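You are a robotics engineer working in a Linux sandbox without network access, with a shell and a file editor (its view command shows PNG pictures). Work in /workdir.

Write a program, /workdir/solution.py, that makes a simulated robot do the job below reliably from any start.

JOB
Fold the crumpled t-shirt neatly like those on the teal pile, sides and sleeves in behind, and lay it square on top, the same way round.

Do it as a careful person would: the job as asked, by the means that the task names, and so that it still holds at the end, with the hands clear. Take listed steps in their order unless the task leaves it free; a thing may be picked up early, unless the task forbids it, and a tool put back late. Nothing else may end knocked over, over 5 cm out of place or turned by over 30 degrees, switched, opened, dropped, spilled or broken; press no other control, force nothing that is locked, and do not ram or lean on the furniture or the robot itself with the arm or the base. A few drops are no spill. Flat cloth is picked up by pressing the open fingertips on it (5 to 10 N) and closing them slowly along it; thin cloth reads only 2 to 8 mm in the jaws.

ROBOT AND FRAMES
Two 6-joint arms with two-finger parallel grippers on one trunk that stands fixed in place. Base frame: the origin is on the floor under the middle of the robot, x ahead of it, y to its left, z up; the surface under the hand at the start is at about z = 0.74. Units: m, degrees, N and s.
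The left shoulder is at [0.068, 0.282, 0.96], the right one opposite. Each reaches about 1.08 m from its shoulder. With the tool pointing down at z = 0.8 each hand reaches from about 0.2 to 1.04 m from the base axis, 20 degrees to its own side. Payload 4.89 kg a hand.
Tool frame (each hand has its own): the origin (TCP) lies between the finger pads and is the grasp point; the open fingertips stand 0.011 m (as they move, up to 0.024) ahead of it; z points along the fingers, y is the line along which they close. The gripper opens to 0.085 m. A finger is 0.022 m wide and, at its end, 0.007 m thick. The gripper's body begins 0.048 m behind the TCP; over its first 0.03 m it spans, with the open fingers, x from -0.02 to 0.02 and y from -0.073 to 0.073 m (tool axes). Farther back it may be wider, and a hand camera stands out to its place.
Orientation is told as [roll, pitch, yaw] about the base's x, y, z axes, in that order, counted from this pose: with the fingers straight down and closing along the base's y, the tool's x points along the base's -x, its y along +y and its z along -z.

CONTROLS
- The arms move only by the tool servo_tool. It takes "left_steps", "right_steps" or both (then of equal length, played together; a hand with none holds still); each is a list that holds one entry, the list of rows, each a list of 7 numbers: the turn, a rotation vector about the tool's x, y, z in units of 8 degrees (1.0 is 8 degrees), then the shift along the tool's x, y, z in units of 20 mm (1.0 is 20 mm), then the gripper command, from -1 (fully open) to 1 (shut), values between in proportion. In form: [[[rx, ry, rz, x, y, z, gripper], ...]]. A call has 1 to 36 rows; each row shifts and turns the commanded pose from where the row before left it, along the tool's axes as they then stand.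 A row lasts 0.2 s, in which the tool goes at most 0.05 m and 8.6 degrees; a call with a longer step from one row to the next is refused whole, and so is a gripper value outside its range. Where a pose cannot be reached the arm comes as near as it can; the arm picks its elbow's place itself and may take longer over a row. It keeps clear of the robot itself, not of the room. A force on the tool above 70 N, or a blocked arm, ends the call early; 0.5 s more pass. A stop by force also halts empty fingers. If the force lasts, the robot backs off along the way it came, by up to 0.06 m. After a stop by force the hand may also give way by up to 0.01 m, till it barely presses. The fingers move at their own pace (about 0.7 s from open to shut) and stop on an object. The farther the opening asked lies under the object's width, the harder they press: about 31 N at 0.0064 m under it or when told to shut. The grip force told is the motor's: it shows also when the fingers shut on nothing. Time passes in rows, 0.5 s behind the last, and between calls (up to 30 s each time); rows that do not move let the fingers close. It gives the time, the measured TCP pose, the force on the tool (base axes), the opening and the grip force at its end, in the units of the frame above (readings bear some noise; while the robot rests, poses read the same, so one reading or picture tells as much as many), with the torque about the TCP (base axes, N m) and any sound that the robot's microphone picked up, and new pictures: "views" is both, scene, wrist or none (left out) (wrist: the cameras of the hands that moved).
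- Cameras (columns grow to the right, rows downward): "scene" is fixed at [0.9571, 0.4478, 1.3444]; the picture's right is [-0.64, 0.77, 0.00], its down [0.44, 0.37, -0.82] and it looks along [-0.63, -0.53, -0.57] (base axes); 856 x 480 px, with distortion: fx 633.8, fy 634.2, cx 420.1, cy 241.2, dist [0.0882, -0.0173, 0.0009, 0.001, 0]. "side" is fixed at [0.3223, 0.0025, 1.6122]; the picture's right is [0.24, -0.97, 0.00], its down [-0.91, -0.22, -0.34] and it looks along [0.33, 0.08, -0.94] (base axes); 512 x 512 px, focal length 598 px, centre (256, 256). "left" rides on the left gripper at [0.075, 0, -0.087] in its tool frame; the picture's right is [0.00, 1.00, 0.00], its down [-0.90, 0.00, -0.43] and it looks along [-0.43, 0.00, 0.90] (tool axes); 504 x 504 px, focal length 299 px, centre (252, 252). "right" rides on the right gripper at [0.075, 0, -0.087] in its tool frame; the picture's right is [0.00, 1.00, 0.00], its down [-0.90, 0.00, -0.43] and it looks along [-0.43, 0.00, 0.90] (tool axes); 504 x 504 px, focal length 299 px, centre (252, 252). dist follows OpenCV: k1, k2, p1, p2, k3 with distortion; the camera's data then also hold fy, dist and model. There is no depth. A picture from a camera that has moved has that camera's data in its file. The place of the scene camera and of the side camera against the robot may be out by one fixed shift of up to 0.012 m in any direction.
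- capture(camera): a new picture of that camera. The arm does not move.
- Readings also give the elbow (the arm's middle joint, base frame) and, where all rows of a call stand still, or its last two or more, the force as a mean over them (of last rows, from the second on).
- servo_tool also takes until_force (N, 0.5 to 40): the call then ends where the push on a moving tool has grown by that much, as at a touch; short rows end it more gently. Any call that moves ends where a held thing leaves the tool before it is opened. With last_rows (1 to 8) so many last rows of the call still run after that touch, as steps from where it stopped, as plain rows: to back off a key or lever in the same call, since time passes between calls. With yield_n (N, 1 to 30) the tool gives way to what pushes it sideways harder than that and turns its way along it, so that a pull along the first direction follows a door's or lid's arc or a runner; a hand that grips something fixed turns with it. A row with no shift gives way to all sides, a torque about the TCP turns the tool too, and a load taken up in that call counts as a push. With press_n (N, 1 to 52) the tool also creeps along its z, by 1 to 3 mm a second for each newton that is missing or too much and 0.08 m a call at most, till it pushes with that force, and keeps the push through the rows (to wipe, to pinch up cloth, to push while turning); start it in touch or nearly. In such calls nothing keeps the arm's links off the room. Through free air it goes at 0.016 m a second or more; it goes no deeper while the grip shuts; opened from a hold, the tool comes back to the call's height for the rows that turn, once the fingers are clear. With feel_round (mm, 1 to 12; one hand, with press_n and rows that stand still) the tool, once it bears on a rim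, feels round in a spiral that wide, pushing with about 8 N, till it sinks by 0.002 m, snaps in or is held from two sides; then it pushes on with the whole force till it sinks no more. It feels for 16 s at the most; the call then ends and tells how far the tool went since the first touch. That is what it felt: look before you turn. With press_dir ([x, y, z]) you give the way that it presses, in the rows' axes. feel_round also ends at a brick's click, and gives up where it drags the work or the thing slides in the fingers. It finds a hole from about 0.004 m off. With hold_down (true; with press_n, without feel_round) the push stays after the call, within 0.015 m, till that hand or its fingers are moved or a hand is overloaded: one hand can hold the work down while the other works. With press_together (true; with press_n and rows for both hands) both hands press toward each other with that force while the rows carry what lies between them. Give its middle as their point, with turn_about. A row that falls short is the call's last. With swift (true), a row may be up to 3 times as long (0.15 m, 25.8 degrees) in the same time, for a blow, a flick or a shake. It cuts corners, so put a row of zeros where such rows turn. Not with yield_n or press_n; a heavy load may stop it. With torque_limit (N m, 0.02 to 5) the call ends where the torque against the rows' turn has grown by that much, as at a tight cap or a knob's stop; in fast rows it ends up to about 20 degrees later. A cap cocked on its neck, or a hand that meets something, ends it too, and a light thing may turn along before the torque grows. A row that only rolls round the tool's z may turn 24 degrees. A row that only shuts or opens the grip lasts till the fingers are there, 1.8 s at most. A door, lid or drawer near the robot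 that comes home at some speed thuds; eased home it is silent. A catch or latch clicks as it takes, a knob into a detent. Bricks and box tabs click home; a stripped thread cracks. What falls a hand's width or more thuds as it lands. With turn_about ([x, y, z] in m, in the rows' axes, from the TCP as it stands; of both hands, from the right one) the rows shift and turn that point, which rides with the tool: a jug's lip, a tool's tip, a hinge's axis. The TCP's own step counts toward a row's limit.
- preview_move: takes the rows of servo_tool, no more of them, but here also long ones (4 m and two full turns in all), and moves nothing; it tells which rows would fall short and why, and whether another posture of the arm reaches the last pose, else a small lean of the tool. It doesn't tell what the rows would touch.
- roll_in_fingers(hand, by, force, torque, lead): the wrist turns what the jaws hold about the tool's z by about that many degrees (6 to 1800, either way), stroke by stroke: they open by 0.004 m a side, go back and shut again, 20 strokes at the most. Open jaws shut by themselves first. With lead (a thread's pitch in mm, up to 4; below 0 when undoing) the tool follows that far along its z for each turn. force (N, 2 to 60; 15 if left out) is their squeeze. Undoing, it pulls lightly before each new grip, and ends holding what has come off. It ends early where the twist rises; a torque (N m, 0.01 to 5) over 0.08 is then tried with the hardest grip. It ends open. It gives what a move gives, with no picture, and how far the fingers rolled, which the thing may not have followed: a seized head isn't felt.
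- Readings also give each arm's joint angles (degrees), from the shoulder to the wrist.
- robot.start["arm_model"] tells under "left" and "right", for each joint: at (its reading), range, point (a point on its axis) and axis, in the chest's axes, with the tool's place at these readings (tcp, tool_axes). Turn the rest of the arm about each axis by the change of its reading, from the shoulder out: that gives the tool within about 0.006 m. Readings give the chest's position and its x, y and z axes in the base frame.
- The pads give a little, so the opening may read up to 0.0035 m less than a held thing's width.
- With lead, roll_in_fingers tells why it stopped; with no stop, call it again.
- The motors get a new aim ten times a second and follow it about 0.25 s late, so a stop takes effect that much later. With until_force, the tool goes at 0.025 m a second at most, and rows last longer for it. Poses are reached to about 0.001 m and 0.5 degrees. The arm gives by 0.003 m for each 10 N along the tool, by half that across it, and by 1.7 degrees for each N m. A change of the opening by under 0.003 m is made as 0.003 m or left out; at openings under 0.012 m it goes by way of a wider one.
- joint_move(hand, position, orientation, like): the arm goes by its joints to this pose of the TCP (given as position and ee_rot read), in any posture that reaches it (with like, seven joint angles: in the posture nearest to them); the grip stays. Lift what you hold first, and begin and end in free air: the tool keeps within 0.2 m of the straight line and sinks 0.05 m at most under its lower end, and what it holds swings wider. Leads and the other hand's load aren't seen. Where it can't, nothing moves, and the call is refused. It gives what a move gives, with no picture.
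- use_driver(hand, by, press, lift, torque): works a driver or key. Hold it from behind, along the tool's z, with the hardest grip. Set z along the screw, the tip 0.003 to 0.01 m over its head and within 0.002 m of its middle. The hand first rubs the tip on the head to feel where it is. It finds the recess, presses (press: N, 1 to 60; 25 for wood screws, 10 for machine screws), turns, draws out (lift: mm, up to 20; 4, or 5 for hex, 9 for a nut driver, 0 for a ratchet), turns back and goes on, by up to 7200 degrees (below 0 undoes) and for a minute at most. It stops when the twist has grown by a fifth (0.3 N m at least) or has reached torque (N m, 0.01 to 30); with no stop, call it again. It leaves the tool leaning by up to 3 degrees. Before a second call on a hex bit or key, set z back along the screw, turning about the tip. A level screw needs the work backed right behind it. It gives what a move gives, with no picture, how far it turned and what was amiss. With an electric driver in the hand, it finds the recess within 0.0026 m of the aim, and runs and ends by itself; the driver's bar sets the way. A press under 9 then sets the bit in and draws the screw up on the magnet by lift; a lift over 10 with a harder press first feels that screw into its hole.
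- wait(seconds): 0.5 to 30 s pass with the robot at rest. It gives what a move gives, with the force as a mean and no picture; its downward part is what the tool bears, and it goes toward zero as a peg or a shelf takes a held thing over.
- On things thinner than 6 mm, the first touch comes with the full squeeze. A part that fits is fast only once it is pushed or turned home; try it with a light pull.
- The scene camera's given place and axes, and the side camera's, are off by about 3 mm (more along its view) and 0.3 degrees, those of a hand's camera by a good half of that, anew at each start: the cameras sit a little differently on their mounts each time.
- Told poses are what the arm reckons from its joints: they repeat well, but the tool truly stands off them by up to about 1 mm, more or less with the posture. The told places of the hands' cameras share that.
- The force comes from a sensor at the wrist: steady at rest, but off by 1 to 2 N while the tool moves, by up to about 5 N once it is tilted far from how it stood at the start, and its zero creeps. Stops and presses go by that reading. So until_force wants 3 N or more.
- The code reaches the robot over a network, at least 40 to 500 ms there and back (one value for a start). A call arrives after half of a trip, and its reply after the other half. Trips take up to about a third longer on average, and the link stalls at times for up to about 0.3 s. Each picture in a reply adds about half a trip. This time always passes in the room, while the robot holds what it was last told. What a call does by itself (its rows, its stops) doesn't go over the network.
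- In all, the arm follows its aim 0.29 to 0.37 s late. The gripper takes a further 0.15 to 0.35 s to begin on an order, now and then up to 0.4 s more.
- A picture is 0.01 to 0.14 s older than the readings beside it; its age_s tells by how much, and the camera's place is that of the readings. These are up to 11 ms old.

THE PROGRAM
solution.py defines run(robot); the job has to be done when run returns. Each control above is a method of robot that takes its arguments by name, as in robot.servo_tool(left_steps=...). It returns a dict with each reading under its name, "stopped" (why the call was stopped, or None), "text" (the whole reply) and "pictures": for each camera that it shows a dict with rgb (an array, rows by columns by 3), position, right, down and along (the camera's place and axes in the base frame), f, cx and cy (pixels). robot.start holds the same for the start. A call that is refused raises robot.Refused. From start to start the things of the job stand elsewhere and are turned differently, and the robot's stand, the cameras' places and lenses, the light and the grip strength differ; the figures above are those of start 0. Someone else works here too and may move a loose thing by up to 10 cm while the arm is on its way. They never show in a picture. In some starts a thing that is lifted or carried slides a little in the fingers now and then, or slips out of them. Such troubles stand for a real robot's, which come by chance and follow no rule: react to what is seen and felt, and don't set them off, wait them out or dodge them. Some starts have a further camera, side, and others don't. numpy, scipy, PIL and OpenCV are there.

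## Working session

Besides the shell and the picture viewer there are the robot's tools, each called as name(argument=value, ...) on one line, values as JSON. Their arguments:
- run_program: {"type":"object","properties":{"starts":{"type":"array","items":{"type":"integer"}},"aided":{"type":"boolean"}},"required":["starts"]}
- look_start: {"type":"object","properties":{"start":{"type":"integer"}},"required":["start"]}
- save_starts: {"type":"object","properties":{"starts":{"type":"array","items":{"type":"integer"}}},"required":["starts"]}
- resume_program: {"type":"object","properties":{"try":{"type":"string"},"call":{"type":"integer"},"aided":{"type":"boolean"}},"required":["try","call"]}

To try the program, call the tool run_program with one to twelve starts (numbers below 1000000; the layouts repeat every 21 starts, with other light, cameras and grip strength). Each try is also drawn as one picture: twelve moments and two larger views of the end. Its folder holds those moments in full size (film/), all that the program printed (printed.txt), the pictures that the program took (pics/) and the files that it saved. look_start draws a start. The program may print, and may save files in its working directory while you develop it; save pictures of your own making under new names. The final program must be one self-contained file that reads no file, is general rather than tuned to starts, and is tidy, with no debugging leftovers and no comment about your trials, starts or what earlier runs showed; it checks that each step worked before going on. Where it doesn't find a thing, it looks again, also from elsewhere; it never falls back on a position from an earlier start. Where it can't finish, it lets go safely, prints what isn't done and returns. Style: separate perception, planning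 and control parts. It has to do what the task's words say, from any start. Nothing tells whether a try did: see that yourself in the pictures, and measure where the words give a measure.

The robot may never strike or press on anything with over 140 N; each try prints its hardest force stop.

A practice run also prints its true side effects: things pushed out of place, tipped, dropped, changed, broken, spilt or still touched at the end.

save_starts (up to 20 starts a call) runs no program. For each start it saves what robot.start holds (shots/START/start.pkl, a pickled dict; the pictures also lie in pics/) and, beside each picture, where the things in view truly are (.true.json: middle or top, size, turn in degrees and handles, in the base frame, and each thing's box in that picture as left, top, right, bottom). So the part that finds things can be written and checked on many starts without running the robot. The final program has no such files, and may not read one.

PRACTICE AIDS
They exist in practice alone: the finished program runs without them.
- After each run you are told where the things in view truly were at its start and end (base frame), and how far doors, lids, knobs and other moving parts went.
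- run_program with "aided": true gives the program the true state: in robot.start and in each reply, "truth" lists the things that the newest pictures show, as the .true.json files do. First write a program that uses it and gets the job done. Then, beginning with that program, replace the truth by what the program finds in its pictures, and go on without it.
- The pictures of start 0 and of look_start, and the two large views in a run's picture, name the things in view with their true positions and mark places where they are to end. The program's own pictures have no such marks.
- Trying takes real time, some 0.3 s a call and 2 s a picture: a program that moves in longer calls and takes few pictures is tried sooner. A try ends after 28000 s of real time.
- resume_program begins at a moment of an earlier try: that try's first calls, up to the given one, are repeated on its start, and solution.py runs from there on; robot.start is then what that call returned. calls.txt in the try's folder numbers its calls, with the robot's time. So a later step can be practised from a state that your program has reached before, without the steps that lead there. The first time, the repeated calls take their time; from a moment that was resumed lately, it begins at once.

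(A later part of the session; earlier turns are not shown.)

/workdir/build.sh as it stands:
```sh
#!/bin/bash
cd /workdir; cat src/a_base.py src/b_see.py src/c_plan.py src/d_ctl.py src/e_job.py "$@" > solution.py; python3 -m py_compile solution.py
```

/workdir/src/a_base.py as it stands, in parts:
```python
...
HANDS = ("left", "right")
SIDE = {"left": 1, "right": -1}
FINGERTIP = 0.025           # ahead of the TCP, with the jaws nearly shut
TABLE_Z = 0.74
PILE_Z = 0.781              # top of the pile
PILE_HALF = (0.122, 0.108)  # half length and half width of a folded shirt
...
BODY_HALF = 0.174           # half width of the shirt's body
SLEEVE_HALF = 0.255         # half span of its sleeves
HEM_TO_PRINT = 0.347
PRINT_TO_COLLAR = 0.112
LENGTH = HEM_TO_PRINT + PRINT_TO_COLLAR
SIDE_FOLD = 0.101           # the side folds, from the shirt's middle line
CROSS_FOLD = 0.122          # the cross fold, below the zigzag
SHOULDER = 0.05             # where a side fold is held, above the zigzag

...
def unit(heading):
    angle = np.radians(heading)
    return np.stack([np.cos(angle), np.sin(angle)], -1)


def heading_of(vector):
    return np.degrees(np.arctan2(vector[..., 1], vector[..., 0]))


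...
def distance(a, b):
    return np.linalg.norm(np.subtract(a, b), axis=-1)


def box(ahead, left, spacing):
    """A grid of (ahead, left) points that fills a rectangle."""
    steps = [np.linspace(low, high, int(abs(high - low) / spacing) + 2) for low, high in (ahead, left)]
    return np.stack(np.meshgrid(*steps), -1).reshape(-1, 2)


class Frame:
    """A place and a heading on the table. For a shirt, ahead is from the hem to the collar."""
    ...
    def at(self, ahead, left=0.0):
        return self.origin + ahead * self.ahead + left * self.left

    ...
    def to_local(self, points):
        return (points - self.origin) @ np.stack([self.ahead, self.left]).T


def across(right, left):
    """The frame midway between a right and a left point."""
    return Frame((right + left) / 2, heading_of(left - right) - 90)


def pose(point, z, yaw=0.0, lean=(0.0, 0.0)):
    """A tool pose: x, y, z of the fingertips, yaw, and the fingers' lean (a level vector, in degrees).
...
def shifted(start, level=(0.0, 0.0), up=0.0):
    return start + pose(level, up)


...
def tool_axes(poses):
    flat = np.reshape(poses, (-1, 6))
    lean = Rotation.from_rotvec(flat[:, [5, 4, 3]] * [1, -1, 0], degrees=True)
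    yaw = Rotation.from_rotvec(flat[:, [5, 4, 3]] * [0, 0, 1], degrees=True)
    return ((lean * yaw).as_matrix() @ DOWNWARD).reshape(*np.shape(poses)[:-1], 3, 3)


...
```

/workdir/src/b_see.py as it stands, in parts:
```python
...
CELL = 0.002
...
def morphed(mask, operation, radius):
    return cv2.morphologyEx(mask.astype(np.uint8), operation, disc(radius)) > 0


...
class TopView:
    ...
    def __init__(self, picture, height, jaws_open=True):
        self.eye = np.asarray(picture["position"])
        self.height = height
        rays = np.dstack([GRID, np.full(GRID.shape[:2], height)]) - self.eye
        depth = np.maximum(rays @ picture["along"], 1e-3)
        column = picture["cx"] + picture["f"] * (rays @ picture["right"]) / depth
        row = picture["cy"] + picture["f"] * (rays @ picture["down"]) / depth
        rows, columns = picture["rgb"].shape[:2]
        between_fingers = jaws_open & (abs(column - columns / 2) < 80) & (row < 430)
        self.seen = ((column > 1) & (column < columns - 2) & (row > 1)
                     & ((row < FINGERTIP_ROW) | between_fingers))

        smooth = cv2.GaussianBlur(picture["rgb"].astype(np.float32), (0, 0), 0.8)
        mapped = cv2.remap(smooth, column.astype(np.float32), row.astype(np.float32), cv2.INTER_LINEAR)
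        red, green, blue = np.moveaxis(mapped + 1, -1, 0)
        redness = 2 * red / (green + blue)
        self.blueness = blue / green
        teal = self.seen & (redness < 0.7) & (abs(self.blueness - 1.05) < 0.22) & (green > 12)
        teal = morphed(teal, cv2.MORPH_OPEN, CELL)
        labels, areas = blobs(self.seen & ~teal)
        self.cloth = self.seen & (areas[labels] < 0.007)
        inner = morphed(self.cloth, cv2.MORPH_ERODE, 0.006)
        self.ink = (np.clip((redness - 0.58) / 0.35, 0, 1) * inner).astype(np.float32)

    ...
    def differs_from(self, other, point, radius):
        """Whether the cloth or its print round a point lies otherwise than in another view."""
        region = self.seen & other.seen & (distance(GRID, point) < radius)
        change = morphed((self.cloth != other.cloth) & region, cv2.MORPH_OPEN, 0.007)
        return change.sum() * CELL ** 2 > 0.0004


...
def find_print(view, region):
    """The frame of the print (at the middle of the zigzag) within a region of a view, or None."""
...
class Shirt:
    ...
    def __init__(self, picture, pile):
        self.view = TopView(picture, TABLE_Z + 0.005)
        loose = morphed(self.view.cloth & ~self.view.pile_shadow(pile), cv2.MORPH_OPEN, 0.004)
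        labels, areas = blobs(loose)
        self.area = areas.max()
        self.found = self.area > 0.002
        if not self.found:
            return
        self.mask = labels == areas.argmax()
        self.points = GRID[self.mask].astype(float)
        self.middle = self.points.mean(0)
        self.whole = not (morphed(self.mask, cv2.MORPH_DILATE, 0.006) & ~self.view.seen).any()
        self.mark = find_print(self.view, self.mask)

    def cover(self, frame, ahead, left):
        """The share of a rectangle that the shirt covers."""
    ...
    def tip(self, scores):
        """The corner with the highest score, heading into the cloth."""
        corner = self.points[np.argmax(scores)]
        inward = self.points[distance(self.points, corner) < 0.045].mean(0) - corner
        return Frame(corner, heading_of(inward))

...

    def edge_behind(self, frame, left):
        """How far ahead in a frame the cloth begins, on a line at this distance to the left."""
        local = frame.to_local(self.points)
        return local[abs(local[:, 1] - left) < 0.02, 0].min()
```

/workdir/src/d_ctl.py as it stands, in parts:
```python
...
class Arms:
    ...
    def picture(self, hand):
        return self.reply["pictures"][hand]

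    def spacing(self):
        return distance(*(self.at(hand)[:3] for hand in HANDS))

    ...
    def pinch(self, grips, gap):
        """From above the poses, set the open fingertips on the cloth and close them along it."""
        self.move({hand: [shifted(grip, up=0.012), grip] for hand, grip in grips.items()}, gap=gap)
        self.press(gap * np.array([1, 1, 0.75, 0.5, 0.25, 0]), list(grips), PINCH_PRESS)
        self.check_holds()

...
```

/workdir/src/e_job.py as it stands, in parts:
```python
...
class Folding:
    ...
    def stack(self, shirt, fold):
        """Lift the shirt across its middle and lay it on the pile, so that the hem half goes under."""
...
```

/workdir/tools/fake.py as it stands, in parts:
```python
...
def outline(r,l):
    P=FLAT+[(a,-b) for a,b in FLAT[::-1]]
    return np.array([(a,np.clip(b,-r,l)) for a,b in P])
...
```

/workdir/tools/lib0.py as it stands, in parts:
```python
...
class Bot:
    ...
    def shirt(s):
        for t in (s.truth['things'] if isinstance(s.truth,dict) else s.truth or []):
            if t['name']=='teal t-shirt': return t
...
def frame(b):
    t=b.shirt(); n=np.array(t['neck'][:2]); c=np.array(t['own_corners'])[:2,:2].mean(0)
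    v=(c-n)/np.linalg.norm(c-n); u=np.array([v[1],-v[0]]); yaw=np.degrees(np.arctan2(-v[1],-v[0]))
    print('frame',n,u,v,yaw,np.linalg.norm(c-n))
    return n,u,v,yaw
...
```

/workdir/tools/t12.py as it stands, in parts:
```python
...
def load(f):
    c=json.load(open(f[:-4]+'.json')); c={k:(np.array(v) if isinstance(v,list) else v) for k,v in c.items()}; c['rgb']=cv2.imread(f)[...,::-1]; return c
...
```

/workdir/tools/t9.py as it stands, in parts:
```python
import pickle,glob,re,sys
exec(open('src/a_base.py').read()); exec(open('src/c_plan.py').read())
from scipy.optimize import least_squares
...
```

View /workdir/view/a.jpg

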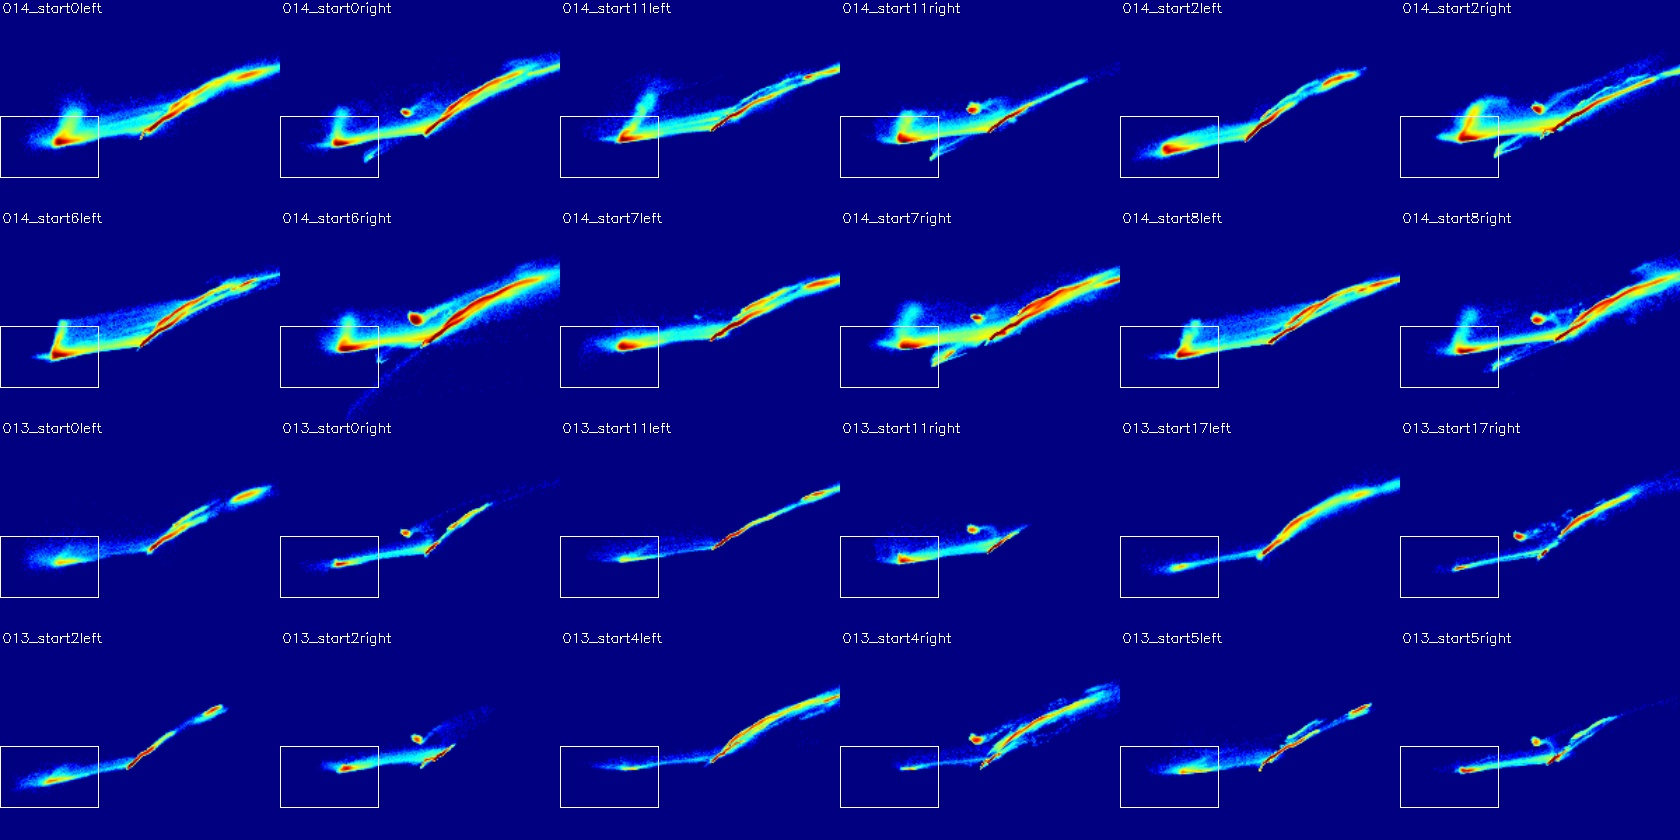

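```bash
cd /workdir; cp -r src src_v1; python3 - <<'EOF'
import re
p='src/a_base.py'; s=open(p).read()
s=s.replace("HEM_TO_PRINT = 0.347","HEM_TO_PRINT = 0.355")
s=s.replace("""SIDE_FOLD = 0.101           # the side folds, from the shirt's middle line
CROSS_FOLD = 0.122 ""","""SIDE_FOLD = 0.101           # the side folds, from the shirt's middle line
SIDE_FOLD_AT_HEM = 0.095    # a little less, so that the half that goes under stays hidden
CROSS_FOLD = 0.128 """)
open(p,'w').write(s)
p='src/b_see.py'; s=open(p).read()
s=s.replace("""        teal = self.seen & (redness < 0.7) & (abs(self.blueness - 1.05) < 0.22) & (green > 12)
        teal = morphed(teal, cv2.MORPH_OPEN, CELL)
""","""        self.lit = self.seen & (green > 25)
        teal = (redness + 0.8 * np.maximum(0, self.blueness - 1) < 0.68) & (self.blueness > 0.5) & (green > 8)
        teal = morphed(self.seen & teal, cv2.MORPH_OPEN, CELL)
""")
s=s.replace("""        self.cloth = self.seen & (areas[labels] < 0.007)
""","""        areas[labels[morphed(~self.seen, cv2.MORPH_DILATE, CELL) & (labels > 0)]] = np.inf
        self.cloth = self.seen & (areas[labels] < 0.007)
""")
s=s.replace('''"""Whether the cloth or its print round a point lies otherwise than in another view."""
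        region = self.seen & other.seen &''','''"""Whether the cloth round a point lies otherwise than in another view."""
        region = self.lit & other.lit &''')
s=s[:s.index("    def edge_behind")]+'''
class Outline:
    """The outline of a shirt that lies face up, measured from its print."""

    def __init__(self, shirt):
        self.mark = shirt.mark
        self.local = shirt.mark.to_local(shirt.points)
        self.collar = self.local[abs(self.local[:, 1]) < 0.08, 0].max()
        ends = [self.hem_at(left) for left in (-0.07, 0.0, 0.07)]
        self.length = -np.median(ends)
        self.aheads = np.arange(min(max(ends) + 0.015, 0.0), SHOULDER, 0.01)
        bands = [self.local[abs(self.local[:, 0] - ahead) < 0.005, 1] for ahead in self.aheads]
        self.widths = {hand: np.array([np.max(SIDE[hand] * band, initial=0.0) for band in bands])
                       for hand in HANDS}
        narrowest = min(widths.min() for widths in self.widths.values())
        self.spread_out = (abs(self.collar - PRINT_TO_COLLAR) < 0.02 and self.length > 0.2
                           and np.ptp(ends) < 0.035 and narrowest > 0.06)
        self.full_length = abs(self.length - HEM_TO_PRINT) < 0.025

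    def hem_at(self, left):
        """How far ahead of the print the cloth begins, on a line at this distance to the left."""
        return np.min(self.local[abs(self.local[:, 1] - left) < 0.012, 0], initial=0.0)

    def edge(self, side):
        """The straight line that fits a side's edge: its distance from the middle line, by how far ahead."""
        return np.poly1d(np.polyfit(self.aheads, self.widths[side], 1))

    def is_open(self, side):
        """Whether a side reaches out far enough to be tucked in."""
        return self.widths[side].min() > SIDE_FOLD + 0.015

    def is_tucked(self, side):
        """Whether a side ends in a straight fold at the right place, with nothing sticking out."""
        edge = self.edge(side)
        outermost = np.max(SIDE[side] * self.local[:, 1] - edge(self.local[:, 0]))
        return (abs(edge(0) - SIDE_FOLD - 0.002) < 0.017 and abs(edge(-self.length) - SIDE_FOLD_AT_HEM) < 0.03
                and outermost < 0.014)

    def cross_fold(self):
        """The frame on the middle line of a tucked shirt where it is to be folded across."""
        middle = (self.edge("left") - self.edge("right")) / 2
        heading = self.mark.heading + np.degrees(np.arctan(middle.deriv()(0)))
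        return Frame(self.mark.at(-CROSS_FOLD, middle(-CROSS_FOLD)), heading)


'''
s=s.replace("        self.mark = find_print(self.view, self.mask)\n","        self.mark = find_print(self.view, self.mask)\n        self.outline = Outline(self) if self.mark else None\n")
open(p,'w').write(s)
EOF
cat > src/c_plan.py <<'EOF'
# ------------------------------------------------------------------------------------------------
# Planning
# ------------------------------------------------------------------------------------------------

ARM_BASE = (0.06, 0.42, 0.96)   # of the left arm; the right one is its mirror image
UPPER_ARM, FOREARM = 0.425, 0.392
UPPER_ARM_ASIDE = 0.138
WRIST_ASIDE = 0.127
WRIST_LINK = 0.1
WRIST_BEHIND_TIP = 0.267
CAMERA = (0.075, 0.0, -0.112)   # from the fingertips, in the tool's axes
CAMERA_TILT = 25.5
CAMERA_CORNER = (0.1, 0.0, -0.09)
SPARE = 0.012                   # kept in hand at every limit of an arm

AIR_LEANS = np.arange(-45, 76, 5)
PINCH_LEANS = np.array([0, 8, -8, 16, -16, 24, -24, 30, -30, 38, -38, 45, -45])


class Posture:
    """An arm with its elbow up and its tool at some poses."""

    def __init__(self, hand, poses):
        axes = tool_axes(poses)
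        self.base = np.multiply(ARM_BASE, (1, SIDE[hand], 1))
        self.tip = poses[..., :3]
        self.camera = self.tip + axes @ CAMERA_CORNER
        self.wrist = self.tip - WRIST_BEHIND_TIP * axes[..., 2]
        self.radius = distance(self.wrist[..., :2], self.base[:2])
        swing = np.degrees(np.arcsin(np.minimum(1, WRIST_ASIDE / self.radius)))
        self.plane = heading_of(self.wrist - self.base) + SIDE[hand] * swing
        self.outward, self.inward = (np.insert(unit(self.plane - SIDE[hand] * turn), 2, 0, -1)
                                     for turn in (0, 90))
        link = -SIDE[hand] * np.cross(axes[..., 2], self.inward)
        self.knuckle = self.wrist - WRIST_LINK * link / np.linalg.norm(link, axis=-1, keepdims=True)
        self.forearm_end = self.knuckle - WRIST_ASIDE * self.inward
        self.stretch = distance(self.forearm_end, self.base)

    def balls(self):
        """The centres and radii of balls that together hold the arm."""
        cosine = (UPPER_ARM ** 2 + self.stretch ** 2 - FOREARM ** 2) / (2 * UPPER_ARM * self.stretch)
        rise = np.arcsin((self.forearm_end[..., 2] - self.base[2]) / self.stretch)
        slope = (rise + np.arccos(np.clip(cosine, -1, 1)))[..., None]
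        elbow = self.base + UPPER_ARM * (np.cos(slope) * self.outward + np.sin(slope) * (0, 0, 1))
        aside = UPPER_ARM_ASIDE * self.inward
        links = [(self.base + aside, elbow + aside, dict.fromkeys((0.25, 0.45, 0.65, 0.82, 0.96), 0.088)),
                 (elbow, self.forearm_end, dict.fromkeys((0.1, 0.28, 0.46, 0.64, 0.82), 0.05)),
                 (self.forearm_end, self.knuckle, {-0.1: 0.06, 0.4: 0.06, 0.85: 0.06}),
                 (self.knuckle, self.wrist, {-0.28: 0.042, 0.5: 0.042}),
                 (self.wrist, self.tip, {-0.1: 0.043, 0.2: 0.043, 0.45: 0.055, 0.72: 0.075, 0.93: 0.045}),
                 (self.tip, self.camera, {1.0: 0.03})]
        balls = [(start + share * (end - start), radius)
                 for start, end, radii in links for share, radius in radii.items()]
        return np.stack([centre for centre, _ in balls], -2), np.array([radius for _, radius in balls])

    def clearance(self, other):
        (mine, radii), (theirs, _) = self.balls(), other.balls()
        squares = ((mine ** 2).sum(-1)[..., :, None] + (theirs ** 2).sum(-1)[..., None, :]
                   - 2 * mine @ np.swapaxes(theirs, -1, -2))
        return (np.sqrt(np.maximum(squares, 0)) - radii - radii[:, None]).min((-1, -2))


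class Room:
    """The table's bounds and the pile: where cloth may lie and where the hands can go."""

    def __init__(self, near=0.1, far=np.inf, left=np.inf, pile=None):
        self.near, self.far, self.left, self.pile = near, far, left, pile

    def slack(self, hand, poses, other=None):
        """How far poses lie within reach and clear of the robot, the room and the other hand's poses."""
        arm = Posture(hand, poses)
        margins = [UPPER_ARM + FOREARM - arm.stretch,
                   arm.radius - 0.265,
                   arm.wrist[..., 0] - 0.14,
                   (165 - abs(poses[..., 3] - arm.plane)) / 500,
                   arm.camera[..., 2] - TABLE_Z - 0.012,
                   self.far - 0.07 - np.maximum(arm.tip[..., 0], arm.camera[..., 0] - 0.04),
                   self.left - np.maximum(arm.tip[..., 1] + 0.1, arm.wrist[..., 1] + 0.19)]
        if other is not None:
            margins.append(arm.clearance(Posture(OTHER[hand], other)) - 0.005)
        return np.min(margins, axis=0)

    def from_pile(self, points):
        """How far points lie outside the pile's outline."""
        return np.max(abs(self.pile.to_local(points)) - PILE_HALF, -1)

    def over_pile(self, poses):
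        """Poses raised where the fingers would touch the pile."""
        if self.pile is None:
            return poses
        floor = PILE_Z + 0.012 - 3 * np.maximum(0, self.from_pile(poses[..., :2]) - 0.025)
        return shifted(poses, up=np.maximum(0, floor - poses[..., 2]))

    def penalty(self, hand, options, other):
        other = None if other is None else other[..., None, :]
        return 1000 * np.maximum(0, SPARE - self.slack(hand, options, other))

    def easiest(self, hand, options, costs, other=None):
        """Of the poses along the last but one axis, the cheapest that is in reach, and its cost."""
        costs = costs + self.penalty(hand, options, other)
        best = costs.argmin(-1)[..., None, None]
        return np.take_along_axis(options, best, -2)[..., 0, :], costs.min(-1)

    @staticmethod
    def leaning(hand, poses):
        """Each pose leant from and to the arm's base by each of AIR_LEANS."""
        outward = unit(heading_of(poses[..., :2] - np.multiply(ARM_BASE[:2], (1, SIDE[hand]))))
        return poses[..., None, :] + pose((0, 0), 0, 0, AIR_LEANS[:, None] * outward[..., None, :])

    def in_air(self, hand, poses, other=None):
        """Poses leant as little as brings them within reach, and their costs."""
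        return self.easiest(hand, self.leaning(hand, poses), (AIR_LEANS / 60) ** 2, other)

    def along(self, hand, path, other=None):
        """A path leant as little and as evenly as keeps it within reach. Its first pose stays."""
        options = self.leaning(hand, path)
        costs = (AIR_LEANS / 60) ** 2 + self.penalty(hand, options, other)
        costs[-1] *= 20
        change = ((AIR_LEANS[:, None] - AIR_LEANS) / 40) ** 2
        totals = [np.where(AIR_LEANS == 0, 0, np.inf)]
        for cost in costs[1:]:
            totals.append(cost + (totals[-1] + change).min(1))
        chosen = [totals[-1].argmin()]
        for total in totals[-2::-1]:
            chosen.append((total + change[chosen[-1]]).argmin())
        return options[np.arange(len(path)), chosen[::-1]]

    def pinching(self, hand, point, yaw, other=None, top=TABLE_Z):
        """The pose with both fingertips on the cloth at a point, closing about across the yaw.

        The tool leans only about its closing line. If the camera would come too low, it is turned round.
        """
        leans = np.tile(np.concatenate([PINCH_LEANS, [38, 45, 38, 45]]), 3)
        turns = np.tile(np.concatenate([0 * PINCH_LEANS, [180, 180, -180, -180]]), 3)
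        skews = np.repeat([0, 25, -25], len(leans) // 3)
        yaws = np.asarray(yaw, float)[..., None] + skews
        heights = top + 0.003 + 0.011 * abs(np.sin(np.radians(leans)))
        options = pose(np.asarray(point)[..., None, :], heights, yaws + turns, leans[:, None] * unit(yaws))
        return self.easiest(hand, options, (leans / 30) ** 2 + abs(turns) / 180 + abs(skews) / 12, other)

    def viewpoint(self, hand, target, height, other=None):
        """A pose from which the hand's camera has a target in the clear part of its picture."""
        xs = np.arange(min(target[0], self.far - 0.2) + 0.07, 0.3, -0.02)
        y = SIDE[hand] * np.clip(SIDE[hand] * target[1], -0.05, 0.5)
        y = min(y, self.left - 0.22)
        above = height - CAMERA[2] - TABLE_Z
        ahead = np.degrees(np.arctan2(target[0] - xs + CAMERA[0], above)) - CAMERA_TILT + 15
        aside = 0.7 * np.degrees(np.arctan2(target[1] - y, above))
        options = pose(np.stack(np.broadcast_arrays(xs, y), -1), height, 0,
                       np.stack(np.broadcast_arrays(ahead, aside), -1))
        return self.easiest(hand, options, 0.01 * np.arange(len(xs)), other)[0]

    def crowding(self, points):
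        """How far cloth at these points would stick out over the table's edges or on to the pile."""
        xs, ys = points[..., 0], points[..., 1]
        overlaps = [0.015 - self.from_pile(points), self.near - xs, xs - self.far + 0.03, ys - self.left + 0.03]
        return np.maximum(0, np.max(overlaps, axis=0).max(-1))

    def place(self, headings, footprint, moments, preferred=0.0):
        """The frame in which cloth fits on the table and the hands reach what they have to.

        footprint: (ahead, left) points of the cloth. moments: a weight and, for each hand that takes
        part, (ahead, left, z, yaw); z is None for a pinch.
        """
        xs = max(self.near, 0.36) + np.arange(0.01, 0.26, 0.015)
        ys = max(self.pile.origin[1], -0.3) + np.arange(0.1, 0.56, 0.015)
        x, y, heading = (values.ravel() for values in np.meshgrid(xs, ys, headings))
        origins, axes = np.stack([x, y], -1), np.stack([unit(heading), unit(heading + 90)], 1)
        costs = 1000 * self.crowding(origins[:, None] + footprint @ axes) + ((heading - preferred) / 25) ** 2
        costs += 4 * (x - 0.46) ** 2 + 4 * (y - 0.1) ** 2
        for count, (weight, places) in zip(np.geomspace(600, 100, len(moments)), moments):
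            keep = np.argsort(costs)[:int(count)]
            origins, axes, heading, costs = (values[keep] for values in (origins, axes, heading, costs))
            other = None
            for hand, (ahead, left, z, yaw) in places.items():
                points = origins + (ahead, left) @ axes
                other, cost = (self.pinching(hand, points, heading + yaw, other) if z is None
                               else self.in_air(hand, pose(points, z, heading + yaw), other))
                costs += weight * cost
        best = costs.argmin()
        return Frame(origins[best], float(heading[best]))

    def run_ahead(self, frame, half_span, z, longest):
        """How far ahead in a frame both hands get, at this height and spacing."""
        aheads = np.arange(longest, 0.1, -0.01)
        costs = sum(self.in_air(hand, pose(frame.at(aheads[:, None], SIDE[hand] * half_span), z,
                                           frame.heading))[1] for hand in HANDS)
        return aheads[np.argmin(np.maximum(costs, 3.5))]


HEM_INSET = 0.013           # a hem corner is held this far inside the hem
CORNER_HALF = BODY_HALF - 0.02
HEM_HOLD = 0.022            # where a side fold is held, above the hem
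SHOULDER_HOLD = HEM_TO_PRINT + SHOULDER
HANG_Z = TABLE_Z + LENGTH - 0.01    # the collar of a shirt held by the hem just touches the table
STACK_HALF = 0.075          # half the spacing of the hands on the cross fold


def shirt_footprint(right, left, sleeve_right, sleeve_left, sleeves_from=0.27):
    return np.vstack([box((0, LENGTH - 0.03), (-right, left), 0.06),
                      box((sleeves_from, 0.39), (-sleeve_right, sleeve_left), 0.06)])


def abreast(ahead, half_span, z=None, yaw=0):
    return {hand: (ahead, SIDE[hand] * half_span, z, SIDE[hand] * yaw) for hand in HANDS}


def in_line(left, z=None):
    return {"left": (SHOULDER_HOLD, left, z, 0), "right": (HEM_HOLD, left, z, 0)}


def plan_trail(room):
    """Where the shirt is drawn out by one corner; its far end lies at the frame's origin."""
    held = (0.52, 0, 0.77, 0)
    moments = [(1, {"left": held, "right": (0.06, -0.08, None, 30)}),
               (0.5, {"left": held, "right": (0.0, 0.03, 0.85, 0)}),
               (1, {"left": (-0.03, 0, 1.33, 0)})]
    return room.place(np.arange(10, 81, 10), box((-0.02, 0.5), (-0.13, 0.11), 0.06), moments, preferred=40)


def plan_spread(room):
    """The frame of the hem for spreading the shirt out."""
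    footprint = shirt_footprint(BODY_HALF + 0.01, BODY_HALF + 0.01, SLEEVE_HALF - 0.01, SLEEVE_HALF, 0.2)
    moments = [(1, abreast(0.0, CORNER_HALF)), (1, abreast(0.06, CORNER_HALF)), (1, in_line(-SIDE_FOLD)),
               (1, abreast(0.22, 0.24, 0.77)), (0.5, abreast(0.3, 0.14, HANG_Z)),
               (0.02, abreast(LENGTH + 0.02, 0.14, HANG_Z))]
    return room.place(np.arange(-20, 21, 5), footprint - (0.01, 0), moments)


def plan_folding(room):
    """The frame of the hem for the shirt with its right side tucked in."""
    footprint = shirt_footprint(SIDE_FOLD + 0.045, BODY_HALF, SIDE_FOLD + 0.045, SLEEVE_HALF)
    moments = [(1, in_line(SIDE_FOLD + 0.015)), (1, in_line(-SIDE_FOLD, 0.755)),
               (1, abreast(HEM_TO_PRINT - CROSS_FOLD, STACK_HALF, yaw=-90)),
               (0.3, in_line(BODY_HALF + 0.02, 1.1))]
    return room.place(np.arange(-20, 41, 5), footprint, moments)


EOF
sed -i 's/^SIDE = {"left": 1, "right": -1}/&\nOTHER = {"left": "right", "right": "left"}/' src/a_base.py
cat tools/t8.py; cat > tools/t14.py <<'EOF'
import pickle,glob,re
for f in 'a_base c_plan'.split(): 
    exec(open(f'src/{f}.py').read())
hit=[]
for f in glob.glob('runs/015_*/prev.pkl'):
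    for L,P,txt in pickle.load(open(f,'rb')):
        m=re.search(r'right hand would fall short: row (\d+).*\(row (\d+): the arm would meet the other arm; short by ([\d.]+) m',txt)
        if not m or 'left hand' in txt or int(m[1])<4: continue
        hit.append((L,shifted(P[int(m[1])-1],(0,-float(m[3])))))
hit=np.array(hit); print(np.percentile(Posture('left',hit[:,0]).clearance(Posture('right',hit[:,1])),[1,5,25,50,75,95,99,100]).round(3))
EOF
python3 tools/t14.py; python3 tools/t12.py
```

```text
import pickle,time
exec(''.join(open(f'src/{f}.py').read() for f in('a_base','b_see','c_plan')))
LAY={0:(.38,.587,-.219,8,.624),1:(.53,.72,-.08,-2,.8),2:(.29,.5,-.36,20,.626),3:(.43,.66,-.05,-13,.82),4:(.53,.82,.04,27,.93),5:(.33,.64,-.42,-8,.6),6:(.48,.8,.08,18,.98),7:(.43,.72,-.37,17,.6),8:(.58,.87,-.07,-7,.8),9:(.29,.49,-.23,31,.66),10:(.44,.69,-.09,6,.78),11:(.19,.52,-.32,16,.626),12:(.48,.81,-.06,25,.83),13:(.42,.65,.01,-14,.88),14:(.54,.75,-.15,0,.72),15:(.23,.48,-.28,-9,.6),16:(.49,.68,-.08,-5,.78),17:(.53,.70,.05,-3,.93),18:(.35,.65,-.38,2,.6),19:(.38,.6,-.36,9,.6)}
src=open('src/c_plan.py').read().replace("        return Frame(origins[best], float","        print(f'{costs[best]:5.1f}/{self.crowding(cloth[keep[best]]):.3f}',end=' ')\n        return Frame(origins[best], float"); exec(src)
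def fs(f): return f'({f.origin[0]:.2f},{f.origin[1]:5.2f},{f.heading:3.0f})'
for k,(x0,px,py,a,w) in LAY.items():
    t=time.time(); r=Room(x0,x0+.76,w,Frame((px,py),a)); print(k,end=': ')
    print(fs(plan_trail(r)),end=' | '); f=plan_spread(r); print(fs(f),f'{r.run_ahead(f,0.24,0.8,0.34):.2f} {r.run_ahead(f,0.14,HANG_Z,0.48):.2f}',end=' | '); print(fs(plan_folding(r)),round(time.time()-t,1))
[-0.114 -0.077 -0.032 -0.012 -0.002  0.01   0.017  0.022]
```

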